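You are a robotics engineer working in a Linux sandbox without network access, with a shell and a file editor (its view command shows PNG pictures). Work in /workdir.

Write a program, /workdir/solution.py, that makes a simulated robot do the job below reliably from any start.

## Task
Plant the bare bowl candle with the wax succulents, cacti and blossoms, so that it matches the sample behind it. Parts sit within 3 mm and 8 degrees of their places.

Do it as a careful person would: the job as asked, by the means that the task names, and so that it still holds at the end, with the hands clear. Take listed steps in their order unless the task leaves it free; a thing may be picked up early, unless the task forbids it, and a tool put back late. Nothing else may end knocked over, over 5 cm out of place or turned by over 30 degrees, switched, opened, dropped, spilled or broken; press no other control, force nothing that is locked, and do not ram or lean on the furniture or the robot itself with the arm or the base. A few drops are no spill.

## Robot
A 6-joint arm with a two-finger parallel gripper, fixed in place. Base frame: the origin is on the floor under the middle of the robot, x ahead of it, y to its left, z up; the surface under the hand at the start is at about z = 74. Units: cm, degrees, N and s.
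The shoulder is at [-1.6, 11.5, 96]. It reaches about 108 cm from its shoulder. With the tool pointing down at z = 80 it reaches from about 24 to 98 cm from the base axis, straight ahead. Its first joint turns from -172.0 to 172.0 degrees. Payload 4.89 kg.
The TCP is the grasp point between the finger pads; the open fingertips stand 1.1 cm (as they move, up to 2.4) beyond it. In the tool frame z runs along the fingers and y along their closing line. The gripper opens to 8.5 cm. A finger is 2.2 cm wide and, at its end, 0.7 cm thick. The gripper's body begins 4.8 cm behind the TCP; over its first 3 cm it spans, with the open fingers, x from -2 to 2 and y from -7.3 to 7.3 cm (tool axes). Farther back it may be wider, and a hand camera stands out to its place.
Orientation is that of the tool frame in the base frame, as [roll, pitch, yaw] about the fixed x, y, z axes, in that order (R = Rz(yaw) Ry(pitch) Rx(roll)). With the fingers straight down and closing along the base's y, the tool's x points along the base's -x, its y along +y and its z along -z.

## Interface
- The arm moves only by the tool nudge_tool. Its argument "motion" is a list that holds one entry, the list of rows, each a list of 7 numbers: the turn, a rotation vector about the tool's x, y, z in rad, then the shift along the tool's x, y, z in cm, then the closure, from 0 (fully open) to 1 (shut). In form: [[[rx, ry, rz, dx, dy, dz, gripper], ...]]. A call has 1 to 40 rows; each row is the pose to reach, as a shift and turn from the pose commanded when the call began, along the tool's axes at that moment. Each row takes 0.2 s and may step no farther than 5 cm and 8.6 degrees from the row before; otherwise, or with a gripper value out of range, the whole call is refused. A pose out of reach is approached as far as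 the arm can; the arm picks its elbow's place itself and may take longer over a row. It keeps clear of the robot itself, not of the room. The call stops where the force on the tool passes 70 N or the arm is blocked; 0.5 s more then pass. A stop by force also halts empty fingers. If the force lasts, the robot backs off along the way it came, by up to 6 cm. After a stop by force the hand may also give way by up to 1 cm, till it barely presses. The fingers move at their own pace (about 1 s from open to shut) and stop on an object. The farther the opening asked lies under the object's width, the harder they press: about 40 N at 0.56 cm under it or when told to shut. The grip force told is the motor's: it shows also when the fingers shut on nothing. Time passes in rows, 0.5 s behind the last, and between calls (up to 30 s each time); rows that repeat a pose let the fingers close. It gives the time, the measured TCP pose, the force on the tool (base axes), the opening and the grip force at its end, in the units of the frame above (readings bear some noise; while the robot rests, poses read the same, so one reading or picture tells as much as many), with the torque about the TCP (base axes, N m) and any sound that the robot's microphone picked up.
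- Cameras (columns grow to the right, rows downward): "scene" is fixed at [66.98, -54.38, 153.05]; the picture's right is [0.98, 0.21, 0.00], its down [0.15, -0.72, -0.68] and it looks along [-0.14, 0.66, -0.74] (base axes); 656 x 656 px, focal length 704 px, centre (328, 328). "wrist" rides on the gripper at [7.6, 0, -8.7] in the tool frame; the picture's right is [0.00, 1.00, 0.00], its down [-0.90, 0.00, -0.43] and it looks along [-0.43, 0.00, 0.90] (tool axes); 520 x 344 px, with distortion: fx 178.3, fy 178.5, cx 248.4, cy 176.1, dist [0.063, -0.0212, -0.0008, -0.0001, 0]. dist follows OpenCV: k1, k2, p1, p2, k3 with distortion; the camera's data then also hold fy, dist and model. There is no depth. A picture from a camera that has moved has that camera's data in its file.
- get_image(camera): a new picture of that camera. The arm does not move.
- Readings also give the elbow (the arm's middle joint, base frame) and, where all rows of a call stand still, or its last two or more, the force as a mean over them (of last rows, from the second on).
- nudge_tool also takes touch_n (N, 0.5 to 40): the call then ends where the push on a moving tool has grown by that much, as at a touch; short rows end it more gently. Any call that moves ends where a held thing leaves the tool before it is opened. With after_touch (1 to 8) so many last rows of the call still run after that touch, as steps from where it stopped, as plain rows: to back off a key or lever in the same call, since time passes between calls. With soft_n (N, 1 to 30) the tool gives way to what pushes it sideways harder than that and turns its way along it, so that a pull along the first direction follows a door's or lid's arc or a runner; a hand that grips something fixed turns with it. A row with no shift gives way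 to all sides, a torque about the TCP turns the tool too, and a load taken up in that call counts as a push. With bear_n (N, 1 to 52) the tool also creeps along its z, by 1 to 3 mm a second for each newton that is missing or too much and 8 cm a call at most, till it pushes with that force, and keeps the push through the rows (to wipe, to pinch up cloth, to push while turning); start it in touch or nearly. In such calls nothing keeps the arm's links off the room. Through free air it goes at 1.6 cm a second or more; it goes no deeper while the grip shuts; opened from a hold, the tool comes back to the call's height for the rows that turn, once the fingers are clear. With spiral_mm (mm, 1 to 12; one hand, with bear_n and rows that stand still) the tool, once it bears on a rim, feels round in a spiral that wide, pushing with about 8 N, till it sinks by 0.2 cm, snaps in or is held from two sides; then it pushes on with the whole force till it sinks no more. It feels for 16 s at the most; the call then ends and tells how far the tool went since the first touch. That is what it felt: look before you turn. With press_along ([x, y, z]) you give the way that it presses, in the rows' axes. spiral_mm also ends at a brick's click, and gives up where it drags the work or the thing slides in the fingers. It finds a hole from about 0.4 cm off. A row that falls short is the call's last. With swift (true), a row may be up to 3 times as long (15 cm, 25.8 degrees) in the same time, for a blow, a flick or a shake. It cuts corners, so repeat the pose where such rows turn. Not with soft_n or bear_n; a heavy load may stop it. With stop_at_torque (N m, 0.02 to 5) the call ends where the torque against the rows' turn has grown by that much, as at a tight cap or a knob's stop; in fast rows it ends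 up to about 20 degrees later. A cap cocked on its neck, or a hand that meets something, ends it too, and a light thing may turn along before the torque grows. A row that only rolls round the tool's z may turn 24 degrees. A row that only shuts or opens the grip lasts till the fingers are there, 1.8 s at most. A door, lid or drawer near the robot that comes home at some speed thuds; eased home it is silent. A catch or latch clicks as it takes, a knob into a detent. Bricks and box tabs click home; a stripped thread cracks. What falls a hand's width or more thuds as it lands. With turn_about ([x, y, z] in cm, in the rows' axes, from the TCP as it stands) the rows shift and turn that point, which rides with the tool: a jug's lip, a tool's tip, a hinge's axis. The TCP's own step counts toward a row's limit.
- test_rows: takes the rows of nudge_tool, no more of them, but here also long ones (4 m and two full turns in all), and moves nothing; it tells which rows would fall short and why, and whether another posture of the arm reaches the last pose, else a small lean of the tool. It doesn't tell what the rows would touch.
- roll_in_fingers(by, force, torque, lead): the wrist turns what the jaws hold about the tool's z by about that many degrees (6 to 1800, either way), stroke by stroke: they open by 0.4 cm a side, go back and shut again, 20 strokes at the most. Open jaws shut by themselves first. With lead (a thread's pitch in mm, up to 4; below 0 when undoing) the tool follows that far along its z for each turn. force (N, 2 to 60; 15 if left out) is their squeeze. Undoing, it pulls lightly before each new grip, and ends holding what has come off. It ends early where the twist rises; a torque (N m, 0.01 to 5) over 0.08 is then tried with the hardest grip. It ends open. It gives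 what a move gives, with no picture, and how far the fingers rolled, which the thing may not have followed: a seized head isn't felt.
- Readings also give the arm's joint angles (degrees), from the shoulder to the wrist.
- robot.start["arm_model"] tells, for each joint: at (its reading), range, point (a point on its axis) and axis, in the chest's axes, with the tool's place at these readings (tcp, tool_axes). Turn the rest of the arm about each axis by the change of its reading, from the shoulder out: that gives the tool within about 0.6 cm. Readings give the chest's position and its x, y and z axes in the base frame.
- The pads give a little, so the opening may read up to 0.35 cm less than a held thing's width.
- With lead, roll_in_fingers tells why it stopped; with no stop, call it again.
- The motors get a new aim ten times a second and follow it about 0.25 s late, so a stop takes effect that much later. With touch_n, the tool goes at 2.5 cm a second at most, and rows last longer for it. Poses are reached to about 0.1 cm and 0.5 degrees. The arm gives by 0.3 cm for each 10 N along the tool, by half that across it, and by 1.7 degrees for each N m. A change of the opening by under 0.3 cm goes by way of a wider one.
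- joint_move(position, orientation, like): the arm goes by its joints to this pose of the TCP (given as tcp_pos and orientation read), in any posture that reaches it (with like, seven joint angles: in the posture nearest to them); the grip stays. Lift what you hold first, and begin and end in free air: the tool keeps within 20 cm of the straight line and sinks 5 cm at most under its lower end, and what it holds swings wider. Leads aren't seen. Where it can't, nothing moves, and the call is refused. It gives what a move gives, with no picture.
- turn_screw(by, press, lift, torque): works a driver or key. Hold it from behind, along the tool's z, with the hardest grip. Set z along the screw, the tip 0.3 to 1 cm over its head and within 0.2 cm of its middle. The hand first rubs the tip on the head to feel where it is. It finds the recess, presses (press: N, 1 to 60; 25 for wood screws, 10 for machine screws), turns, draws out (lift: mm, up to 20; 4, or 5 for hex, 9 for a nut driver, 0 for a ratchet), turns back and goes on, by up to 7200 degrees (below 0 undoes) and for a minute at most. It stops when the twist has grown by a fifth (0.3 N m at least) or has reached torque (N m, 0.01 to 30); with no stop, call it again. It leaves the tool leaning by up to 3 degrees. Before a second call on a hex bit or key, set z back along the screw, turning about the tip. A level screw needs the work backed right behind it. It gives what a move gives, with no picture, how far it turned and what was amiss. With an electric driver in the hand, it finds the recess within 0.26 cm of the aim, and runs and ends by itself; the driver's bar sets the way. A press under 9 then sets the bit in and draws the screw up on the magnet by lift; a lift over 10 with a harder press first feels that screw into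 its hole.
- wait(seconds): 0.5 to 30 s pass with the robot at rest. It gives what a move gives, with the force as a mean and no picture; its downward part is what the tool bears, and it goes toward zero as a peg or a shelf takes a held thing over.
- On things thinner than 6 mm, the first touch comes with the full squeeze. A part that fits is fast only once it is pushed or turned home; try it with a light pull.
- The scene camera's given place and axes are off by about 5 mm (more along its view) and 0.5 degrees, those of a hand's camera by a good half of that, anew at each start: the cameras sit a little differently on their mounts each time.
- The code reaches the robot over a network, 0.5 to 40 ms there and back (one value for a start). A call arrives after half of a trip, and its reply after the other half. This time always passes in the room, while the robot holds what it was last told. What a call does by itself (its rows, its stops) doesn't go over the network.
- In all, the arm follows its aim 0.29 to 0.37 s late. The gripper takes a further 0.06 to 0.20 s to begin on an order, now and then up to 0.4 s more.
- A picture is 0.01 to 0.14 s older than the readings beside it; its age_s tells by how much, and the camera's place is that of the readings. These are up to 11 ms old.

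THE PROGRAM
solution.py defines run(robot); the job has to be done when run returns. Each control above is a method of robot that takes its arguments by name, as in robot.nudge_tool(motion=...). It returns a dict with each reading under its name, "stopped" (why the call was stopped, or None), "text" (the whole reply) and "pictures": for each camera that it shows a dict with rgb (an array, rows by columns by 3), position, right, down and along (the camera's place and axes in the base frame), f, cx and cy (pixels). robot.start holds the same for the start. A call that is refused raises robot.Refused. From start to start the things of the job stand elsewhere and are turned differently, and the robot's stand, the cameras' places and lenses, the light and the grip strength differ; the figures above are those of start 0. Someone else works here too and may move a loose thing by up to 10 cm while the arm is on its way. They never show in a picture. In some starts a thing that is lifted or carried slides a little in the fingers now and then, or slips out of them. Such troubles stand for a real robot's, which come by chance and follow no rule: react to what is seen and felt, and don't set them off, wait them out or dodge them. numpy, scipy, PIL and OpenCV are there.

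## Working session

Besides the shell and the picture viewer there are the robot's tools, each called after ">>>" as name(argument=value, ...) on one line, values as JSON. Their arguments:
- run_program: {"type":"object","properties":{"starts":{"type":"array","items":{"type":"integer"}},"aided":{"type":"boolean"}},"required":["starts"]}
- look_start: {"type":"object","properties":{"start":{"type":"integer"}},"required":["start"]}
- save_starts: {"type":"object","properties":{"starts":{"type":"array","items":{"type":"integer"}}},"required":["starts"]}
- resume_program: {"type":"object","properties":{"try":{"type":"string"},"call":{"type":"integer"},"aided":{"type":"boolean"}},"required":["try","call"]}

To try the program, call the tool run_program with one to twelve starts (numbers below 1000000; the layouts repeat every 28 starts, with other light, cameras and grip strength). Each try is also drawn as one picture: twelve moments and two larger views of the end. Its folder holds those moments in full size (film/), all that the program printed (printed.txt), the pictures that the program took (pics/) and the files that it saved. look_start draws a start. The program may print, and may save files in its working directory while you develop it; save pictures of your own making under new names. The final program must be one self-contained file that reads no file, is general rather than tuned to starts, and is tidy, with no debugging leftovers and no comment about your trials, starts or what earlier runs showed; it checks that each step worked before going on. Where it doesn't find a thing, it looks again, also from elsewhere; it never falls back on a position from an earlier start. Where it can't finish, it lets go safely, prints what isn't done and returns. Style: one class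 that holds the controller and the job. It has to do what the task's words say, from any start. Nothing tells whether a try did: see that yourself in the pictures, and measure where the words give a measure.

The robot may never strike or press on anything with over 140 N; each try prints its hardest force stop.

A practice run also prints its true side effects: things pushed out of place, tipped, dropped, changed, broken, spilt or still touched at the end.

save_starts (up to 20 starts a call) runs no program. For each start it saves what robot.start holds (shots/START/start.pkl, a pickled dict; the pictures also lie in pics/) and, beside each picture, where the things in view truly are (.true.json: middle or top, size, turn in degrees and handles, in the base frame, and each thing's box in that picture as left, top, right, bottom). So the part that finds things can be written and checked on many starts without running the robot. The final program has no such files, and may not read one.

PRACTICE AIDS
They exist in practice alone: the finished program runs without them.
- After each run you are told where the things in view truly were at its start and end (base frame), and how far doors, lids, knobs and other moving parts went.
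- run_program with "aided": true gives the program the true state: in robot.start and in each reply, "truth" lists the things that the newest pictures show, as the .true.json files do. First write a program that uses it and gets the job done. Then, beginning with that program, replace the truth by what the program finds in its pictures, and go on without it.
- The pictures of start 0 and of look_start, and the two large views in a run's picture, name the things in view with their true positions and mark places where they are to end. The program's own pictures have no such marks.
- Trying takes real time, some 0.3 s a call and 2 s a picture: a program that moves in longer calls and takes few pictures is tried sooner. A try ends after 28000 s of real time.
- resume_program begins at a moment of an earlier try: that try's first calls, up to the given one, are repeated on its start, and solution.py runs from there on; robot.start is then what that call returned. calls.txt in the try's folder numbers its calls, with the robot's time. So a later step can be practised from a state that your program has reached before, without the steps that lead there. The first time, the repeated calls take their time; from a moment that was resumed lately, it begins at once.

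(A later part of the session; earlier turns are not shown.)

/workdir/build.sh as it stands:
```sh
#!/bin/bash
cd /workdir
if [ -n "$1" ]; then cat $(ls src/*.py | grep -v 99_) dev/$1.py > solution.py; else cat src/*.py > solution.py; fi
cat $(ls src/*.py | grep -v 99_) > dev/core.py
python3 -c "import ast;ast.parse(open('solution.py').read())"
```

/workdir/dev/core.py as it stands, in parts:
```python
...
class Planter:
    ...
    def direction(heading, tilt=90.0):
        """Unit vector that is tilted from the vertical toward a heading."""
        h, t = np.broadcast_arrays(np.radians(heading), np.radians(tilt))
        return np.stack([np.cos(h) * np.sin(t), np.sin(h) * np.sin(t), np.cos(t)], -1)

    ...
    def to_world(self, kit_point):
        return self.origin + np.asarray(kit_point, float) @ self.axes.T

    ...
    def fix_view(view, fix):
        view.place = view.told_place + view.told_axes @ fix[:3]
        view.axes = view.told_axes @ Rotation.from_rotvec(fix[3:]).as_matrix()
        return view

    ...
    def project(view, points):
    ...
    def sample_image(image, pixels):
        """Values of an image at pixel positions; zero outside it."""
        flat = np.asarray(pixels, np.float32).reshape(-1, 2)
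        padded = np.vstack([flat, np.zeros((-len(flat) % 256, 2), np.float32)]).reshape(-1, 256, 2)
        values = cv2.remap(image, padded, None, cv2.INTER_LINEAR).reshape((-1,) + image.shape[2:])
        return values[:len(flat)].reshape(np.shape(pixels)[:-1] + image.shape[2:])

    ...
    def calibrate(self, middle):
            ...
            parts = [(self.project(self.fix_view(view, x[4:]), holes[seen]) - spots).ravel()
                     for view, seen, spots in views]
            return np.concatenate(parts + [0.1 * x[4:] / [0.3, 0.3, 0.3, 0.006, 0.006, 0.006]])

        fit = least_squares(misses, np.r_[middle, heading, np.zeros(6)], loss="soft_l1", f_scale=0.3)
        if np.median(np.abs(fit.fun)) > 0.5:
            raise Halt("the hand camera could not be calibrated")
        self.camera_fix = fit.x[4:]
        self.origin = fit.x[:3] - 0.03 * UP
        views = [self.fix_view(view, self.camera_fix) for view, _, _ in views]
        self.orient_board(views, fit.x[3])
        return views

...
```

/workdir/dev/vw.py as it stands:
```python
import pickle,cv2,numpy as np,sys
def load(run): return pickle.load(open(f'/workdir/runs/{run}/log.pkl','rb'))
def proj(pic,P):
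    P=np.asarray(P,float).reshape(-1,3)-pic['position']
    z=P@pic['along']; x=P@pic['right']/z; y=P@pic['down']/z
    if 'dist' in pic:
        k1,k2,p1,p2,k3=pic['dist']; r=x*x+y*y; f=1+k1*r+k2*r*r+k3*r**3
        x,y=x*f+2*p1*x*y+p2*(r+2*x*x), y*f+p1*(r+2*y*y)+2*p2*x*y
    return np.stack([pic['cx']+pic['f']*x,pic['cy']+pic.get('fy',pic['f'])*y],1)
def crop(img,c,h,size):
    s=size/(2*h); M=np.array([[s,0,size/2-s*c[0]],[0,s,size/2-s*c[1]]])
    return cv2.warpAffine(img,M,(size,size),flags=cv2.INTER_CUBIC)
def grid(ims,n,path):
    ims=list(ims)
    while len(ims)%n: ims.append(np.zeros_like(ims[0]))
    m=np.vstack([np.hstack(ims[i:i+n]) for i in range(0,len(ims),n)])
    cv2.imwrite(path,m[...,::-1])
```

>>> run_program(starts=[0,1,2,3,6,12,13,14,15,20,23,26], aided=true)

```text
start 0: the program ran to its end; ended at 74 s after 68 calls; force stops 0; side effects: none; picture: runs/008_start0/film.png
truly, at the start (base frame, cm): green wax succulent middle [63.3, -13.0, 77.1], turned -90.0 degrees; purple wax succulent middle [63.3, 21.0, 77.0], turned -90.0 degrees; teal wax succulent middle [63.3, -22.0, 77.0], turned -90.0 degrees; pink wax ball cactus middle [47.2, 4.9, 77.0], turned -30.0 degrees; yellow wax succulent middle [55.3, 21.0, 77.0], turned -90.0 degrees; orange wax ball cactus middle [43.5, -20.6, 75.6], turned -35.0 degrees; red wax succulent middle [67.0, 24.5, 76.7], turned -22.0 degrees; blue wax succulent middle [53.1, -11.1, 76.2], turned 13.0 degrees; green wax column cactus middle [79.6, 28.9, 78.6], turned -75.0 degrees; pink wax blossom middle [71.3, 21.0, 76.7], turned -90.0 degrees; white wax blossom middle [55.3, -22.0, 76.7], turned -90.0 degrees
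truly, at the end (base frame, cm): green wax succulent middle [63.3, -13.0, 77.1], turned -90.0 degrees; purple wax succulent middle [63.3, 21.0, 77.0], turned -90.0 degrees; teal wax succulent middle [63.3, -22.0, 77.0], turned -90.0 degrees; pink wax ball cactus middle [47.2, 4.9, 77.0], turned -30.0 degrees; yellow wax succulent middle [55.3, 21.0, 77.0], turned -90.0 degrees; orange wax ball cactus middle [43.5, -20.6, 75.6], turned -35.0 degrees; red wax succulent middle [67.0, 24.5, 76.7], turned -22.0 degrees; blue wax succulent middle [53.1, -11.1, 76.2], turned 13.0 degrees; green wax column cactus middle [79.6, 28.9, 78.6], turned -75.0 degrees; pink wax blossom middle [71.3, 21.0, 76.7], turned -90.0 degrees; white wax blossom middle [55.3, -22.0, 76.7], turned -90.0 degrees; sample bowl candle middle [88.3, 11.8, 81.7], turned -93.0 degrees
[62.76  3.9  79.23] 179.98 [-0.177  0.1   -0.244 -0.002  0.008  0.002] 77

start 1: the program ran to its end; ended at 73 s after 68 calls; force stops 0; side effects: none; picture: runs/008_start1/film.png
truly, at the start (base frame, cm): green wax succulent middle [63.3, -13.0, 77.1], turned -90.0 degrees; purple wax succulent middle [63.3, 21.0, 77.0], turned -90.0 degrees; teal wax succulent middle [64.5, -19.5, 76.2], turned 85.0 degrees; pink wax ball cactus middle [76.9, 35.5, 77.0], turned 136.0 degrees; yellow wax succulent middle [55.3, 21.0, 77.0], turned -90.0 degrees; orange wax ball cactus middle [71.8, -19.2, 77.9], turned -132.0 degrees; red wax succulent middle [77.9, 24.6, 75.8], turned 66.0 degrees; blue wax succulent middle [55.3, -13.0, 77.1], turned -90.0 degrees; green wax column cactus middle [64.2, 39.9, 78.6], turned 158.0 degrees; pink wax blossom middle [71.3, 21.0, 76.7], turned -90.0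 degrees; white wax blossom middle [55.3, -22.0, 76.7], turned -90.0 degrees; bare bowl candle middle [62.8, 4.0, 77.3], turned -90.0 degrees; bowl candle board middle [62.3, 4.0, 75.4], turned -90.0 degrees; sample bowl candle middle [87.8, 9.9, 81.7], turned -92.0 degrees
truly, at the end (base frame, cm): green wax succulent middle [63.3, -13.0, 77.1], turned -90.0 degrees; purple wax succulent middle [63.3, 21.0, 77.0], turned -90.0 degrees; teal wax succulent middle [64.5, -19.5, 76.2], turned 85.0 degrees; pink wax ball cactus middle [76.9, 35.5, 77.0], turned 136.0 degrees; yellow wax succulent middle [55.3, 21.0, 77.0], turned -90.0 degrees; orange wax ball cactus middle [67.3, -24.3, 76.6], turned 103.0 degrees; red wax succulent middle [77.9, 24.6, 75.8], turned 66.0 degrees; blue wax succulent middle [55.3, -13.0, 77.1], turned -90.0 degrees; green wax column cactus middle [64.2, 39.9, 78.6], turned 158.0 degrees; pink wax blossom middle [71.3, 21.0, 76.7], turned -90.0 degrees; white wax blossom middle [55.3, -22.0, 76.7], turned -90.0 degrees
[62.79  4.05 79.25] -179.96 [ 0.135 -0.333  0.152 -0.001  0.    -0.002] 81

start 2: the program ran to its end; ended at 76 s after 67 calls; force stops 0; side effects: none; picture: runs/008_start2/film.png
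truly, at the start (base frame, cm): green wax succulent middle [75.2, 28.5, 77.1], turned -45.0 degrees; purple wax succulent middle [51.1, 52.5, 77.0], turned -45.0 degrees; teal wax succulent middle [78.8, 22.1, 76.2], turned 104.0 degrees; pink wax ball cactus middle [37.3, 41.1, 77.0], turned 140.0 degrees; yellow wax succulent middle [45.5, 46.9, 77.0], turned -45.0 degrees; orange wax ball cactus middle [87.3, 30.4, 77.9], turned -125.0 degrees; red wax succulent middle [50.4, 64.6, 77.1], turned -45.0 degrees; blue wax succulent middle [63.1, 17.1, 75.8], turned -9.0 degrees; green wax column cactus middle [58.0, 70.6, 78.6], turned -17.0 degrees; pink wax blossom middle [56.8, 58.2, 76.7], turned -45.0 degrees; white wax blossom middle [75.9, 16.5, 76.7], turned -45.0 degrees
truly, at the end (base frame, cm): green wax succulent middle [75.2, 28.5, 77.1], turned -45.0 degrees; purple wax succulent middle [51.1, 52.5, 77.0], turned -45.0 degrees; teal wax succulent middle [78.8, 22.1, 76.2], turned 104.0 degrees; pink wax ball cactus middle [37.3, 41.1, 77.0], turned 140.0 degrees; yellow wax succulent middle [45.5, 46.9, 77.0], turned -45.0 degrees; orange wax ball cactus middle [87.3, 30.4, 77.9], turned -125.0 degrees; red wax succulent middle [50.4, 64.6, 77.1], turned -45.0 degrees; blue wax succulent middle [63.1, 17.1, 75.8], turned -9.0 degrees; green wax column cactus middle [58.0, 70.6, 78.6], turned -17.0 degrees; pink wax blossom middle [56.8, 58.2, 76.7], turned -45.0 degrees; white wax blossom middle [75.9, 16.5, 76.7], turned -45.0 degrees; sample bowl candle middle [80.4, 58.5, 81.7], turned -39.0 degrees; bare bowl candle middle [62.8, 40.2, 77.3], turned -45.0 degrees; bowl candle board middle [62.4, 39.8, 75.4], turned -45.0 degrees
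[62.8  40.17 79.19] -134.98 [-0.094  0.147 -0.267  0.001 -0.003 -0.001] 79

start 3: the program ran to its end; ended at 81 s after 78 calls; force stops 0; side effects: none; picture: runs/008_start3/film.png
truly, at the start (base frame, cm): green wax succulent middle [75.2, 21.5, 77.1], turned -45.0 degrees; purple wax succulent middle [51.1, 45.5, 77.0], turned -45.0 degrees; teal wax succulent middle [83.8, 21.5, 76.6], turned 113.0 degrees; pink wax ball cactus middle [35.3, 42.5, 77.9], turned -24.0 degrees; yellow wax succulent middle [46.3, 42.5, 76.2], turned -9.0 degrees; orange wax ball cactus middle [81.1, 2.8, 77.0], turned -167.0 degrees; red wax succulent middle [52.1, 50.6, 76.7], turned -84.0 degrees; blue wax succulent middle [72.1, 19.7, 76.8], turned 21.0 degrees; green wax column cactus middle [38.1, 49.5, 76.4], turned -109.0 degrees; pink wax blossom middle [56.8, 51.1, 76.7], turned -45.0 degrees; white wax blossom middle [75.9, 9.4, 76.7], turned -45.0 degrees
truly, at the end (base frame, cm): green wax succulent middle [75.2, 21.5, 77.1], turned -45.0 degrees; purple wax succulent middle [51.1, 45.5, 77.0], turned -45.0 degrees; teal wax succulent middle [83.8, 21.5, 76.6], turned 113.0 degrees; pink wax ball cactus middle [35.3, 42.5, 77.9], turned -24.0 degrees; yellow wax succulent middle [46.3, 42.5, 76.2], turned -9.0 degrees; orange wax ball cactus middle [81.1, 2.8, 77.0], turned -167.0 degrees; red wax succulent middle [52.1, 50.6, 76.7], turned -84.0 degrees; blue wax succulent middle [72.1, 19.7, 76.8], turned 21.0 degrees; green wax column cactus middle [38.1, 49.5, 76.4], turned -109.0 degrees; pink wax blossom middle [56.8, 51.1, 76.7], turned -45.0 degrees; white wax blossom middle [75.9, 9.4, 76.7], turned -45.0 degrees;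 bare bowl candle middle [62.8, 33.1, 77.3], turned -45.0 degrees; bowl candle board middle [62.4, 32.7, 75.4], turned -45.0 degrees
[62.78 33.06 79.24] -135.03 [ 0.12   0.356  0.512  0.003  0.007 -0.001] 86

start 6: the program ran to its end; ended at 84 s after 77 calls; force stops 0; side effects: none; picture: runs/008_start6/film.png
truly, at the start (base frame, cm): green wax succulent middle [63.3, -13.0, 77.1], turned -90.0 degrees; purple wax succulent middle [60.5, 20.7, 76.2], turned -76.0 degrees; teal wax succulent middle [63.3, -22.0, 77.0], turned -90.0 degrees; pink wax ball cactus middle [47.2, 24.8, 77.0], turned -36.0 degrees; yellow wax succulent middle [55.3, 21.0, 77.0], turned -90.0 degrees; orange wax ball cactus middle [74.7, -19.8, 77.9], turned 114.0 degrees; red wax succulent middle [69.5, 23.3, 76.7], turned 92.0 degrees; blue wax succulent middle [55.3, -13.0, 77.1], turned -90.0 degrees; green wax column cactus middle [63.9, 39.3, 78.6], turned -23.0 degrees; pink wax blossom middle [71.4, 21.0, 76.7], turned -71.0 degrees; white wax blossom middle [55.3, -22.0, 76.7], turned -90.0 degrees; bare bowl candle middle [62.8, 4.0, 77.3], turned -90.0 degrees; bowl candle board middle [62.3, 4.0, 75.4], turned -90.0 degrees
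truly, at the end (base frame, cm): green wax succulent middle [63.3, -13.0, 77.1], turned -90.0 degrees; purple wax succulent middle [60.5, 20.7, 76.2], turned -76.0 degrees; teal wax succulent middle [63.3, -22.0, 77.0], turned -90.0 degrees; pink wax ball cactus middle [43.3, 32.1, 75.9], turned 30.0 degrees; yellow wax succulent middle [55.3, 21.0, 77.0], turned -90.0 degrees; orange wax ball cactus middle [74.7, -19.8, 77.9], turned 114.0 degrees; red wax succulent middle [69.5, 23.3, 76.7], turned 92.0 degrees; blue wax succulent middle [55.3, -13.0, 77.1], turned -90.0 degrees; green wax column cactus middle [63.9, 39.3, 78.6], turned -23.0 degrees; pink wax blossom middle [71.4, 21.0, 76.7], turned -71.0 degrees; white wax blossom middle [55.3, -22.0, 76.7], turned -90.0 degrees
[62.75  4.02 79.2 ] -179.88 [ 0.295 -0.113 -0.022  0.002  0.002 -0.003] 93

start 12: the program ran to its end; ended at 63 s after 59 calls; force stops 0; side effects: none; picture: runs/008_start12/film.png
truly, at the start (base frame, cm): green wax succulent middle [63.3, -8.0, 77.1], turned -90.0 degrees; purple wax succulent middle [63.3, 26.0, 77.0], turned -90.0 degrees; teal wax succulent middle [63.3, -17.0, 77.0], turned -90.0 degrees; pink wax ball cactus middle [64.6, 42.2, 76.4], turned 62.0 degrees; yellow wax succulent middle [57.6, 27.6, 76.2], turned 111.0 degrees; orange wax ball cactus middle [72.7, -18.7, 77.9], turned 72.0 degrees; red wax succulent middle [71.3, 35.0, 77.1], turned -90.0 degrees; blue wax succulent middle [55.3, -8.0, 77.1], turned -90.0 degrees; green wax column cactus middle [46.0, 23.6, 78.6], turned 118.0 degrees; pink wax blossom middle [71.3, 26.0, 76.7], turned -90.0 degrees; white wax blossom middle [55.3, -17.0, 76.7], turned -90.0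 degrees; bare bowl candle middle [62.8, 9.0, 77.3], turned -90.0 degrees; bowl candle board middle [62.3, 9.0, 75.4], turned -90.0 degrees
truly, at the end (base frame, cm): green wax succulent middle [63.3, -8.0, 77.1], turned -90.0 degrees; purple wax succulent middle [63.3, 26.0, 77.0], turned -90.0 degrees; teal wax succulent middle [63.3, -17.0, 77.0], turned -90.0 degrees; pink wax ball cactus middle [64.6, 42.2, 76.4], turned 62.0 degrees; yellow wax succulent middle [57.6, 27.6, 76.2], turned 111.0 degrees; orange wax ball cactus middle [72.7, -18.7, 77.9], turned 72.0 degrees; red wax succulent middle [71.3, 35.0, 77.1], turned -90.0 degrees; blue wax succulent middle [55.3, -8.0, 77.1], turned -90.0 degrees; green wax column cactus middle [46.0, 23.6, 78.6], turned 118.0 degrees; pink wax blossom middle [71.3, 26.0, 76.7], turned -90.0 degrees; white wax blossom middle [55.3, -17.0, 76.7], turned -90.0 degrees
[62.78  9.   79.21] 179.72 [ 0.282  0.079 -0.287  0.001 -0.001  0.001] 72

start 13: the program ran to its end; ended at 93 s after 83 calls; force stops 0; side effects: none; picture: runs/008_start13/film.png
truly, at the start (base frame, cm): green wax succulent middle [64.4, -10.7, 76.2], turned -45.0 degrees; purple wax succulent middle [65.0, 23.7, 76.2], turned 48.0 degrees; teal wax succulent middle [63.3, -17.0, 77.0], turned -90.0 degrees; pink wax ball cactus middle [47.1, 31.9, 77.0], turned -54.0 degrees; yellow wax succulent middle [58.1, 26.3, 76.2], turned -160.0 degrees; orange wax ball cactus middle [47.7, -2.7, 77.0], turned -97.0 degrees; red wax succulent middle [69.5, 31.8, 76.7], turned 69.0 degrees; blue wax succulent middle [55.3, -8.0, 77.1], turned -90.0 degrees; green wax column cactus middle [63.1, 41.7, 76.4], turned -111.0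 degrees; pink wax blossom middle [71.3, 26.0, 76.7], turned -90.0 degrees; white wax blossom middle [55.3, -17.0, 76.7], turned -90.0 degrees
truly, at the end (base frame, cm): green wax succulent middle [64.4, -10.7, 76.2], turned -45.0 degrees; purple wax succulent middle [65.0, 23.7, 76.2], turned 48.0 degrees; teal wax succulent middle [63.3, -17.0, 77.0], turned -90.0 degrees; pink wax ball cactus middle [47.1, 31.9, 77.0], turned -54.0 degrees; yellow wax succulent middle [58.1, 26.3, 76.2], turned -160.0 degrees; orange wax ball cactus middle [47.7, -2.7, 77.0], turned -97.0 degrees; red wax succulent middle [69.5, 31.8, 76.7], turned 69.0 degrees; blue wax succulent middle [55.3, -8.0, 77.1], turned -90.0 degrees; green wax column cactus middle [63.1, 41.7, 76.4], turned -111.0 degrees; pink wax blossom middle [71.3, 26.0, 76.7], turned -90.0 degrees; white wax blossom middle [55.3, -17.0, 76.7], turned -90.0 degrees
[62.75  9.06 79.18] -179.86 [-0.025 -0.164  0.205 -0.006  0.002 -0.003] 99

start 14: the program ran to its end; ended at 77 s after 71 calls; force stops 0; side effects: none; picture: runs/008_start14/film.png
truly, at the start (base frame, cm): green wax succulent middle [68.3, -28.0, 77.1], turned -90.0 degrees; purple wax succulent middle [68.3, 6.0, 77.0], turned -90.0 degrees; teal wax succulent middle [68.3, -37.0, 77.0], turned -90.0 degrees; pink wax ball cactus middle [85.8, 16.5, 77.0], turned -140.0 degrees; yellow wax succulent middle [60.3, 6.0, 77.0], turned -90.0 degrees; orange wax ball cactus middle [81.0, -28.6, 77.0], turned 3.0 degrees; red wax succulent middle [74.6, 11.1, 76.7], turned 31.0 degrees; blue wax succulent middle [65.8, -22.5, 76.7], turned -55.0 degrees; green wax column cactus middle [64.9, 19.7, 76.4], turned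 -58.0 degrees; pink wax blossom middle [76.3, 6.0, 76.7], turned -90.0 degrees; white wax blossom middle [60.3, -37.0, 76.7], turned -90.0 degrees; bare bowl candle middle [67.8, -11.0, 77.3], turned -90.0 degrees; bowl candle board middle [67.3, -11.0, 75.4], turned -90.0 degrees
truly, at the end (base frame, cm): green wax succulent middle [68.3, -28.0, 77.1], turned -90.0 degrees; purple wax succulent middle [68.3, 6.0, 77.0], turned -90.0 degrees; teal wax succulent middle [68.3, -37.0, 77.0], turned -90.0 degrees; pink wax ball cactus middle [85.8, 16.5, 77.0], turned -140.0 degrees; yellow wax succulent middle [60.3, 6.0, 77.0], turned -90.0 degrees; orange wax ball cactus middle [81.0, -28.6, 77.0], turned 3.0 degrees; red wax succulent middle [74.6, 11.1, 76.7], turned 31.0 degrees; blue wax succulent middle [65.8, -22.5, 76.7], turned -55.0 degrees; green wax column cactus middle [64.9, 19.7, 76.4], turned -58.0 degrees; pink wax blossom middle [76.3, 6.0, 76.7], turned -90.0 degrees; white wax blossom middle [60.3, -37.0, 76.7], turned -90.0 degrees
[ 67.84 -11.    79.26] -179.94 [ 0.119  0.048  0.008 -0.007  0.004 -0.   ] 82

start 15: the program ran to its end; ended at 62 s after 54 calls; force stops 0; side effects: none; picture: runs/008_start15/film.png
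truly, at the start (base frame, cm): green wax succulent middle [63.3, -18.0, 77.1], turned -90.0 degrees; purple wax succulent middle [63.8, 18.8, 76.2], turned -76.0 degrees; teal wax succulent middle [63.3, -27.0, 77.0], turned -90.0 degrees; pink wax ball cactus middle [68.6, 34.8, 77.0], turned 154.0 degrees; yellow wax succulent middle [55.3, 16.0, 77.0], turned -90.0 degrees; orange wax ball cactus middle [75.7, -15.9, 77.0], turned -89.0 degrees; red wax succulent middle [71.3, 25.0, 77.1], turned -90.0 degrees; blue wax succulent middle [55.3, -18.0, 77.1], turned -90.0 degrees; green wax column cactus middle [54.0, 19.7, 76.4], turned 70.0 degrees; pink wax blossom middle [71.3, 16.0, 76.7], turned -90.0 degrees; white wax blossom middle [55.3, -27.0, 76.7], turned -90.0 degrees; bare bowl candle middle [62.8, -1.0, 77.3], turned -90.0 degrees; bowl candle board middle [62.3, -1.0, 75.4], turned -90.0 degrees
truly, at the end (base frame, cm): green wax succulent middle [63.3, -18.0, 77.1], turned -90.0 degrees; purple wax succulent middle [63.8, 18.8, 76.2], turned -76.0 degrees; teal wax succulent middle [63.3, -27.0, 77.0], turned -90.0 degrees; pink wax ball cactus middle [68.6, 34.8, 77.0], turned 154.0 degrees; yellow wax succulent middle [55.3, 16.0, 77.0], turned -90.0 degrees; orange wax ball cactus middle [75.7, -15.9, 77.0], turned -89.0 degrees; red wax succulent middle [71.3, 25.0, 77.1], turned -90.0 degrees; blue wax succulent middle [55.3, -18.0, 77.1], turned -90.0 degrees; green wax column cactus middle [54.0, 19.7, 76.4], turned 70.0 degrees; pink wax blossom middle [71.3, 16.0, 76.7], turned -90.0 degrees; white wax blossom middle [55.3, -27.0, 76.7], turned -90.0 degrees
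[62.77 -0.95 79.2 ] -179.76 [ 0.192  0.215  0.032 -0.004 -0.001 -0.001] 68

start 20: the program ran to its end; ended at 75 s after 70 calls; force stops 0; side effects: none; picture: runs/008_start20/film.png
truly, at the start (base frame, cm): green wax succulent middle [71.3, 2.8, 76.8], turned -99.0 degrees; purple wax succulent middle [68.3, 31.0, 77.0], turned -90.0 degrees; teal wax succulent middle [68.3, -12.0, 77.0], turned -90.0 degrees; pink wax ball cactus middle [84.5, 41.3, 77.0], turned 63.0 degrees; yellow wax succulent middle [60.3, 31.0, 77.0], turned -90.0 degrees; orange wax ball cactus middle [61.0, -21.3, 77.0], turned 159.0 degrees; red wax succulent middle [74.9, 33.7, 76.9], turned 7.0 degrees; blue wax succulent middle [60.3, -3.0, 77.1], turned -90.0 degrees; green wax column cactus middle [52.6, 37.3, 78.6], turned -14.0 degrees; pink wax blossom middle [76.3, 30.9, 76.7], turned -91.0 degrees; white wax blossom middle [60.3, -12.0, 76.7], turned -90.0 degrees
truly, at the end (base frame, cm): green wax succulent middle [71.3, 2.8, 76.8], turned -99.0 degrees; purple wax succulent middle [68.3, 31.0, 77.0], turned -90.0 degrees; teal wax succulent middle [68.3, -12.0, 77.0], turned -90.0 degrees; pink wax ball cactus middle [84.5, 41.3, 77.0], turned 63.0 degrees; yellow wax succulent middle [60.3, 31.0, 77.0], turned -90.0 degrees; orange wax ball cactus middle [61.0, -21.3, 77.0], turned 159.0 degrees; red wax succulent middle [74.9, 33.7, 76.9], turned 7.0 degrees; blue wax succulent middle [60.3, -3.0, 77.1], turned -90.0 degrees; green wax column cactus middle [52.6, 37.3, 78.6], turned -14.0 degrees; pink wax blossom middle [76.3, 30.9, 76.7], turned -91.0 degrees; white wax blossom middle [60.3, -12.0, 76.7], turned -90.0 degrees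; bare bowl candle middle [67.8, 14.0, 77.3], turned -90.0 degrees; bowl candle board middle [67.3, 14.0, 75.4], turned -90.0 degrees
[67.74 14.04 79.22] -179.93 [ 0.116 -0.212 -0.331 -0.001  0.001 -0.007] 80

start 23: the program ran to its end; ended at 72 s after 69 calls; force stops 0; side effects: none; picture: runs/008_start23/film.png
truly, at the start (base frame, cm): green wax succulent middle [49.7, -54.0, 77.1], turned -135.0 degrees; purple wax succulent middle [75.8, -28.0, 76.2], turned 150.0 degrees; teal wax succulent middle [43.3, -60.3, 77.0], turned -135.0 degrees; pink wax ball cactus middle [92.6, -26.9, 77.9], turned 112.0 degrees; yellow wax succulent middle [71.4, -23.5, 76.2], turned -18.0 degrees; orange wax ball cactus middle [61.8, -63.8, 77.0], turned -156.0 degrees; red wax succulent middle [85.8, -29.2, 77.1], turned -135.0 degrees; blue wax succulent middle [44.1, -48.3, 77.1], turned -135.0 degrees; green wax column cactus middle [69.4, -17.4, 76.4], turned -142.0 degrees; pink wax blossom middle [79.4, -35.6, 76.7], turned -135.0 degrees; white wax blossom middle [37.7, -54.7, 76.7], turned -135.0 degrees; bare bowl candle middle [61.4, -41.6, 77.3], turned -135.0 degrees; bowl candle board middle [61.0, -41.2, 75.4], turned -135.0 degrees
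truly, at the end (base frame, cm): green wax succulent middle [49.7, -54.0, 77.1], turned -135.0 degrees; purple wax succulent middle [75.8, -28.0, 76.2], turned 150.0 degrees; teal wax succulent middle [43.3, -60.3, 77.0], turned -135.0 degrees; pink wax ball cactus middle [92.6, -26.9, 77.9], turned 112.0 degrees; yellow wax succulent middle [71.4, -23.5, 76.2], turned -18.0 degrees; orange wax ball cactus middle [61.8, -63.8, 77.0], turned -156.0 degrees; red wax succulent middle [85.8, -29.2, 77.1], turned -135.0 degrees; blue wax succulent middle [44.1, -48.3, 77.1], turned -135.0 degrees; green wax column cactus middle [69.4, -17.4, 76.4], turned -142.0 degrees; pink wax blossom middle [79.4, -35.6, 76.7], turned -135.0 degrees; white wax blossom middle [37.7, -54.7, 76.7], turned -135.0 degrees; bare bowl candle middle [61.4, -41.6, 77.3], turned -135.0 degrees; bowl candle board middle [61.0, -41.2, 75.4], turned -135.0 degrees; sample bowl candle middle [81.7, -58.9, 81.7], turned -135.0 degrees
[ 61.38 -41.61  79.22] 134.86 [ 0.261  0.25  -0.282  0.    -0.     0.004] 79

start 26: the program ran to its end; ended at 74 s after 70 calls; force stops 0; side effects: none; picture: runs/008_start26/film.png
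truly, at the start (base frame, cm): green wax succulent middle [63.3, -8.0, 77.1], turned -90.0 degrees; purple wax succulent middle [65.7, 27.9, 76.2], turned 123.0 degrees; teal wax succulent middle [63.3, -17.0, 77.0], turned -90.0 degrees; pink wax ball cactus middle [83.7, 29.5, 75.9], turned -128.0 degrees; yellow wax succulent middle [55.3, 26.0, 77.0], turned -90.0 degrees; orange wax ball cactus middle [60.0, -24.1, 77.9], turned 11.0 degrees; red wax succulent middle [78.2, 34.5, 75.8], turned -153.0 degrees; blue wax succulent middle [55.3, -8.0, 77.1], turned -90.0 degrees; green wax column cactus middle [62.9, 37.7, 76.4], turned 98.0 degrees; pink wax blossom middle [71.3, 26.0, 76.7], turned -90.0 degrees; white wax blossom middle [55.3, -17.0, 76.7], turned -90.0 degrees; bare bowl candle middle [62.8, 9.0, 77.3], turned -90.0 degrees; bowl candle board middle [62.3, 9.0, 75.4], turned -90.0 degrees; sample bowl candle middle [89.0, 7.1, 81.7], turned -90.0 degrees
truly, at the end (base frame, cm): green wax succulent middle [63.3, -8.0, 77.1], turned -90.0 degrees; purple wax succulent middle [65.7, 27.9, 76.2], turned 123.0 degrees; teal wax succulent middle [63.3, -17.0, 77.0], turned -90.0 degrees; pink wax ball cactus middle [83.7, 29.5, 75.9], turned -128.0 degrees; yellow wax succulent middle [55.3, 26.0, 77.0], turned -90.0 degrees; orange wax ball cactus middle [60.0, -24.1, 77.9], turned 11.0 degrees; red wax succulent middle [78.2, 34.5, 75.8], turned -153.0 degrees; blue wax succulent middle [55.3, -8.0, 77.1], turned -90.0 degrees; green wax column cactus middle [62.9, 37.7, 76.4], turned 98.0 degrees; pink wax blossom middle [71.3, 26.0, 76.7], turned -90.0 degrees; white wax blossom middle [55.3, -17.0, 76.7], turned -90.0 degrees; bare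 bowl candle middle [62.8, 9.0, 77.3], turned -90.0 degrees; bowl candle board middle [62.3, 9.0, 75.4], turned -90.0 degrees
[62.75  8.97 79.24] -179.98 [-0.114  0.142 -0.268 -0.001  0.005  0.   ] 77
```

```bash
cd /workdir
sed -i 's/fit.x\[:3\] - 0.03 \* UP/fit.x[:3] - 0.05 * UP/' src/40_camera.py; ./build.sh
cat > dev/ds.py <<'E'
import sys,pickle,glob,importlib; sys.path.insert(0,'/workdir/dev')
from core import *
from vw import crop,grid
STARTS=[0,1,2,3,6,12,13,14,15,20,23,26]
class R: pass
def get(k,run='008',cls=None):
    r=R(); r.start=pickle.load(open(f'/workdir/shots/{k%28}/start.pkl','rb')); s=(cls or Planter)(r)
    d=pickle.load(open(f'/workdir/runs/{run}_start{k}/log.pkl','rb'))
    s.origin,s.axes,s.camera_fix=d['origin']-[0,0,0.02 if run=='008' else 0],d['axes'],d['fix']
    V=[Record(**v) for v in d['views']]
    for v in V:
        v.labels=None
        if v.on_hand: s.fix_view(v,s.camera_fix)
    return s,V,d['truth']
E
cat > /tmp/a.py <<'E'
import sys; sys.path.insert(0,'/workdir/dev')
from ds import *
rows={}
for k in STARTS:
    s,V,T=get(k)
    wax=[np.median(s.sample_image(v.rgb,s.project(v,s.to_world(np.c_[3.5*s.direction(np.arange(0,360,20))[:,:2],np.zeros(18)]))),0) for v in V if v.tag=='cal']
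    sv=[v for v in V if v.tag=='survey']
    tab=[np.median(s.sample_image(v.rgb,s.project(v,v.place+[0,0,74-v.place[2]]+s.axes@[-1,0,0]+np.random.randn(30,3)*[1,1,0])),0) for v in sv[2:6]]
    print(k,'wax',np.array(wax).astype(int).tolist(),'table',np.array(tab).astype(int).tolist())
    for n,t in T.items():
        if 'wax' not in n: continue
        for v in sv:
            c=np.array(t['centre'])+[0,0,0.3]; px=s.project(v,c)
            if 20<px[0]<500 and 20<px[1]<190:
                a=np.arange(0,360,15); r=0.95 if 'blossom' in n else 0.8
                P=c+r*(np.outer(np.cos(np.radians(a)),v.axes[:,0])+np.outer(np.sin(np.radians(a)),v.axes[:,1]))
                rgb=s.sample_image(v.rgb,s.project(v,P))
                hsv=cv2.cvtColor(rgb[None].astype(np.float32)/255,cv2.COLOR_RGB2HSV)[0]
                if 'red' in n or 'pink' in n: hsv[:,0]=(hsv[:,0]+180)%360-180
                rows.setdefault(n,[]).append(np.median(hsv,0))
for n,r in rows.items():
    r=np.array(r); print('%-26s'%n,len(r),[np.percentile(r[:,i],[3,10,50,90,97]).round(2 if i else 0).tolist() for i in range(3)])
ims=[]
for k in STARTS:
    s,V,T=get(k); ims.append([v for v in V if v.tag=='survey'][0].rgb[:260])
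grid(ims,3,'/tmp/b.png')
E
python3 /tmp/a.py
```

```text
0 wax [[212, 211, 191], [193, 193, 176], [228, 231, 212], [203, 202, 183], [249, 253, 228]] table [[135, 158, 153], [154, 180, 173], [155, 183, 176], [167, 199, 190]]
1 wax [[205, 194, 167], [184, 173, 150], [233, 223, 195], [170, 160, 138], [211, 202, 174]] table [[132, 146, 135], [141, 156, 143], [146, 163, 148], [147, 165, 151]]
2 wax [[209, 195, 174], [180, 168, 150], [215, 204, 183], [180, 168, 149], [209, 198, 177]] table [[128, 140, 132], [130, 143, 134], [150, 166, 157], [166, 185, 173]]
3 wax [[200, 196, 176], [206, 202, 182], [233, 232, 209], [171, 167, 148], [244, 244, 220]] table [[134, 152, 145], [145, 168, 160], [145, 168, 158], [158, 185, 175]]
6 wax [[195, 181, 160], [189, 177, 159], [206, 195, 176], [198, 184, 163], [221, 209, 187]] table [[134, 146, 139], [147, 162, 153], [152, 170, 160], [149, 165, 156]]
12 wax [[180, 176, 157], [185, 180, 163], [205, 204, 185], [168, 164, 147], [193, 191, 172]] table [[126, 144, 138], [118, 138, 130], [143, 166, 158], [146, 172, 162]]
13 wax [[232, 222, 198], [227, 217, 193], [247, 242, 220], [205, 196, 175], [251, 243, 219]] table [[173, 194, 185], [164, 186, 175], [192, 133, 70], [186, 213, 200]]
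14 wax [[175, 166, 147], [183, 174, 155], [217, 208, 186], [183, 174, 154], [231, 224, 199]] table [[121, 136, 128], [130, 145, 136], [145, 164, 153], [157, 178, 167]]
15 wax [[196, 182, 161], [165, 154, 136], [214, 202, 181], [175, 163, 144], [199, 188, 166]] table [[124, 134, 127], [124, 136, 128], [134, 148, 138], [137, 153, 142]]
20 wax [[197, 178, 153], [189, 170, 147], [221, 203, 177], [196, 176, 152], [230, 211, 182]] table [[133, 142, 130], [155, 165, 151], [169, 181, 165], [163, 176, 161]]
23 wax [[226, 206, 182], [231, 210, 187], [254, 245, 220], [201, 183, 162], [246, 226, 201]] table [[154, 164, 155], [176, 189, 178], [195, 210, 197], [192, 208, 195]]
26 wax [[181, 174, 156], [182, 175, 158], [203, 198, 180], [172, 164, 148], [222, 217, 196]] table [[122, 137, 132], [130, 147, 140], [140, 161, 154], [141, 162, 154]]
green wax succulent        25 [[91.0, 116.0, 123.0, 126.0, 127.0], [0.36, 0.46, 0.51, 0.54, 0.55], [0.29, 0.31, 0.34, 0.43, 0.55]]
purple wax succulent       30 [[259.0, 262.0, 268.0, 273.0, 276.0], [0.39, 0.39, 0.4, 0.42, 0.43], [0.37, 0.38, 0.45, 0.53, 0.55]]
teal wax succulent         26 [[171.0, 172.0, 175.0, 177.0, 177.0], [0.57, 0.57, 0.61, 0.63, 0.64], [0.25, 0.27, 0.39, 0.5, 0.53]]
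pink wax ball cactus       18 [[-29.0, -28.0, -23.0, 30.0, 147.0], [0.09, 0.28, 0.41, 0.44, 0.45], [0.49, 0.52, 0.61, 0.75, 0.77]]
yellow wax succulent       36 [[44.0, 45.0, 48.0, 51.0, 53.0], [0.58, 0.6, 0.64, 0.67, 0.69], [0.4, 0.43, 0.53, 0.6, 0.62]]
orange wax ball cactus     30 [[23.0, 23.0, 25.0, 26.0, 203.0], [0.05, 0.69, 0.75, 0.77, 0.77], [0.53, 0.55, 0.68, 0.81, 0.82]]
red wax succulent          28 [[-4.0, -3.0, -3.0, -1.0, -0.0], [0.58, 0.61, 0.68, 0.71, 0.73], [0.29, 0.35, 0.49, 0.63, 0.67]]
blue wax succulent         38 [[54.0, 209.0, 212.0, 213.0, 214.0], [0.27, 0.47, 0.53, 0.57, 0.6], [0.32, 0.35, 0.46, 0.66, 0.73]]
pink wax blossom           36 [[-32.0, -31.0, -27.0, -24.0, -22.0], [0.43, 0.46, 0.48, 0.51, 0.52], [0.54, 0.57, 0.62, 0.74, 0.76]]
white wax blossom          24 [[27.0, 30.0, 47.0, 98.0, 136.0], [0.03, 0.03, 0.07, 0.1, 0.12], [0.66, 0.68, 0.77, 0.88, 0.93]]
green wax column cactus    24 [[118.0, 120.0, 125.0, 127.0, 128.0], [0.51, 0.51, 0.55, 0.59, 0.6], [0.17, 0.21, 0.31, 0.36, 0.39]]
```

View /tmp/b.png

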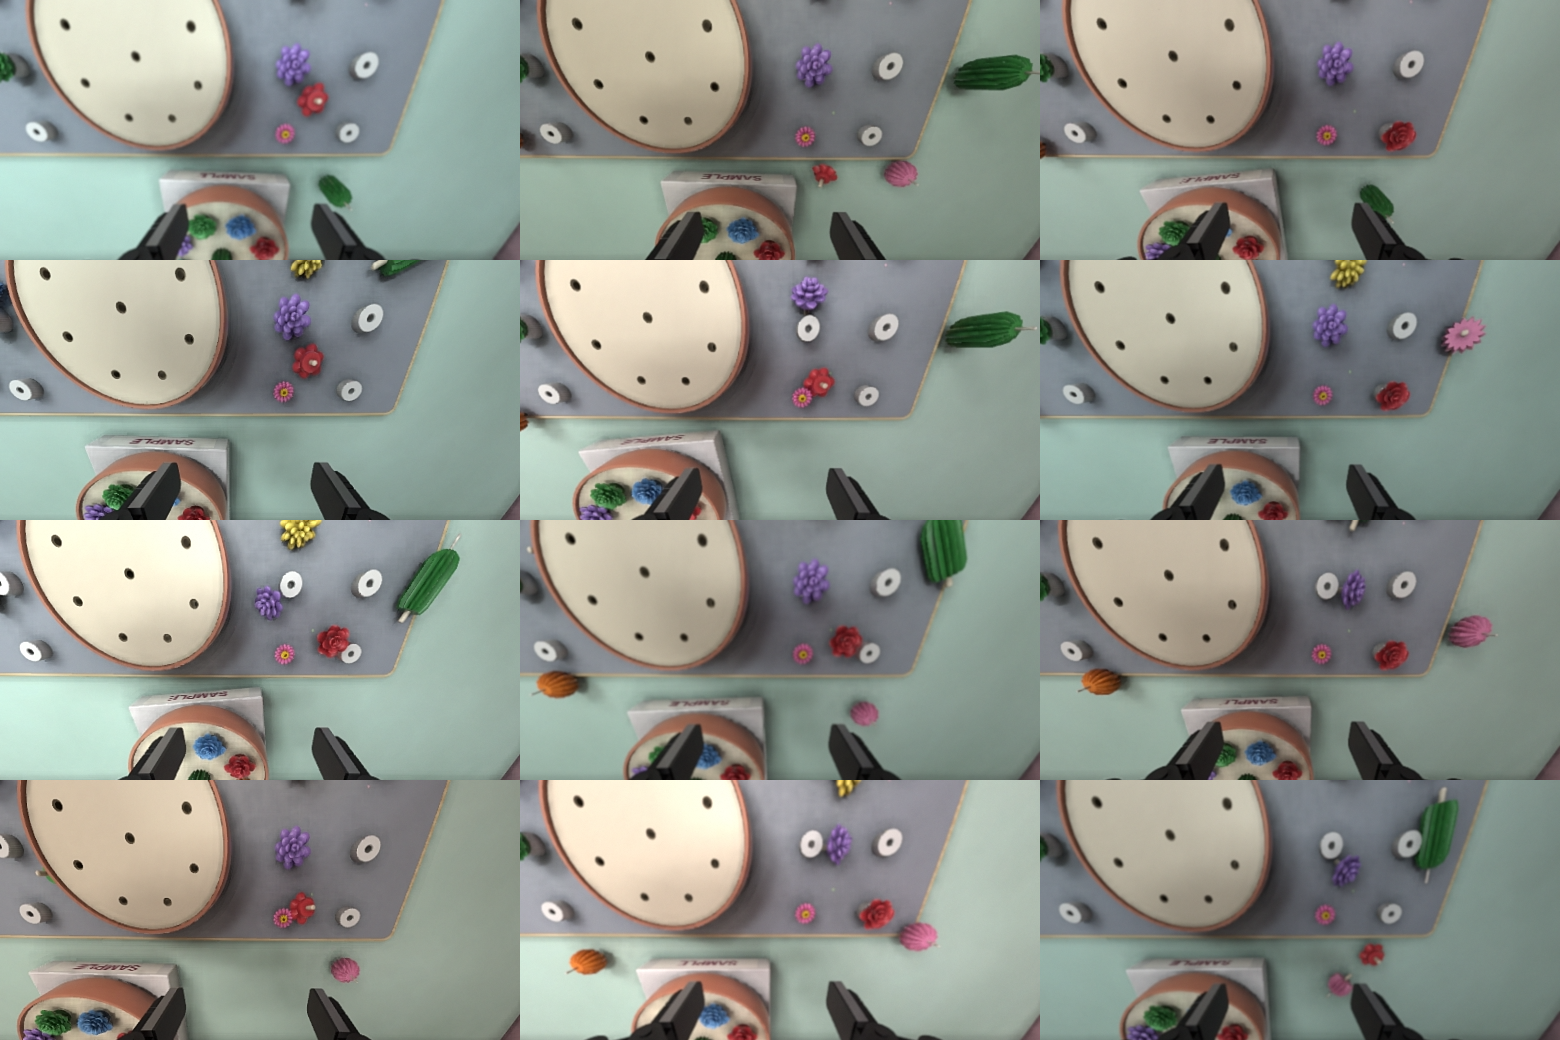

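```bash
cd /workdir; cat > /tmp/a.py <<'E'
import sys; sys.path.insert(0,'/workdir/dev')
from ds import *
ims=[]
for k in STARTS:
    s,V,T=get(k)
    for n,t in T.items():
        vs=[v for v in V if v.tag==n]
        if len(vs)==3 and (t['tilt']>0 or (k in (2,13) )):
            for v in vs:
                im=crop(v.rgb,s.project(v,t['centre']),52 if 'column' in n else 40,130)
                ims.append(im)
            cv2.putText(ims[-3],f"{k} t{t['tilt']}",(2,12),0,0.42,(255,255,0),1)
print(len(ims)//3)
grid(ims,12,'/tmp/b.png')
E
python3 /tmp/a.py
```

```text
41
```

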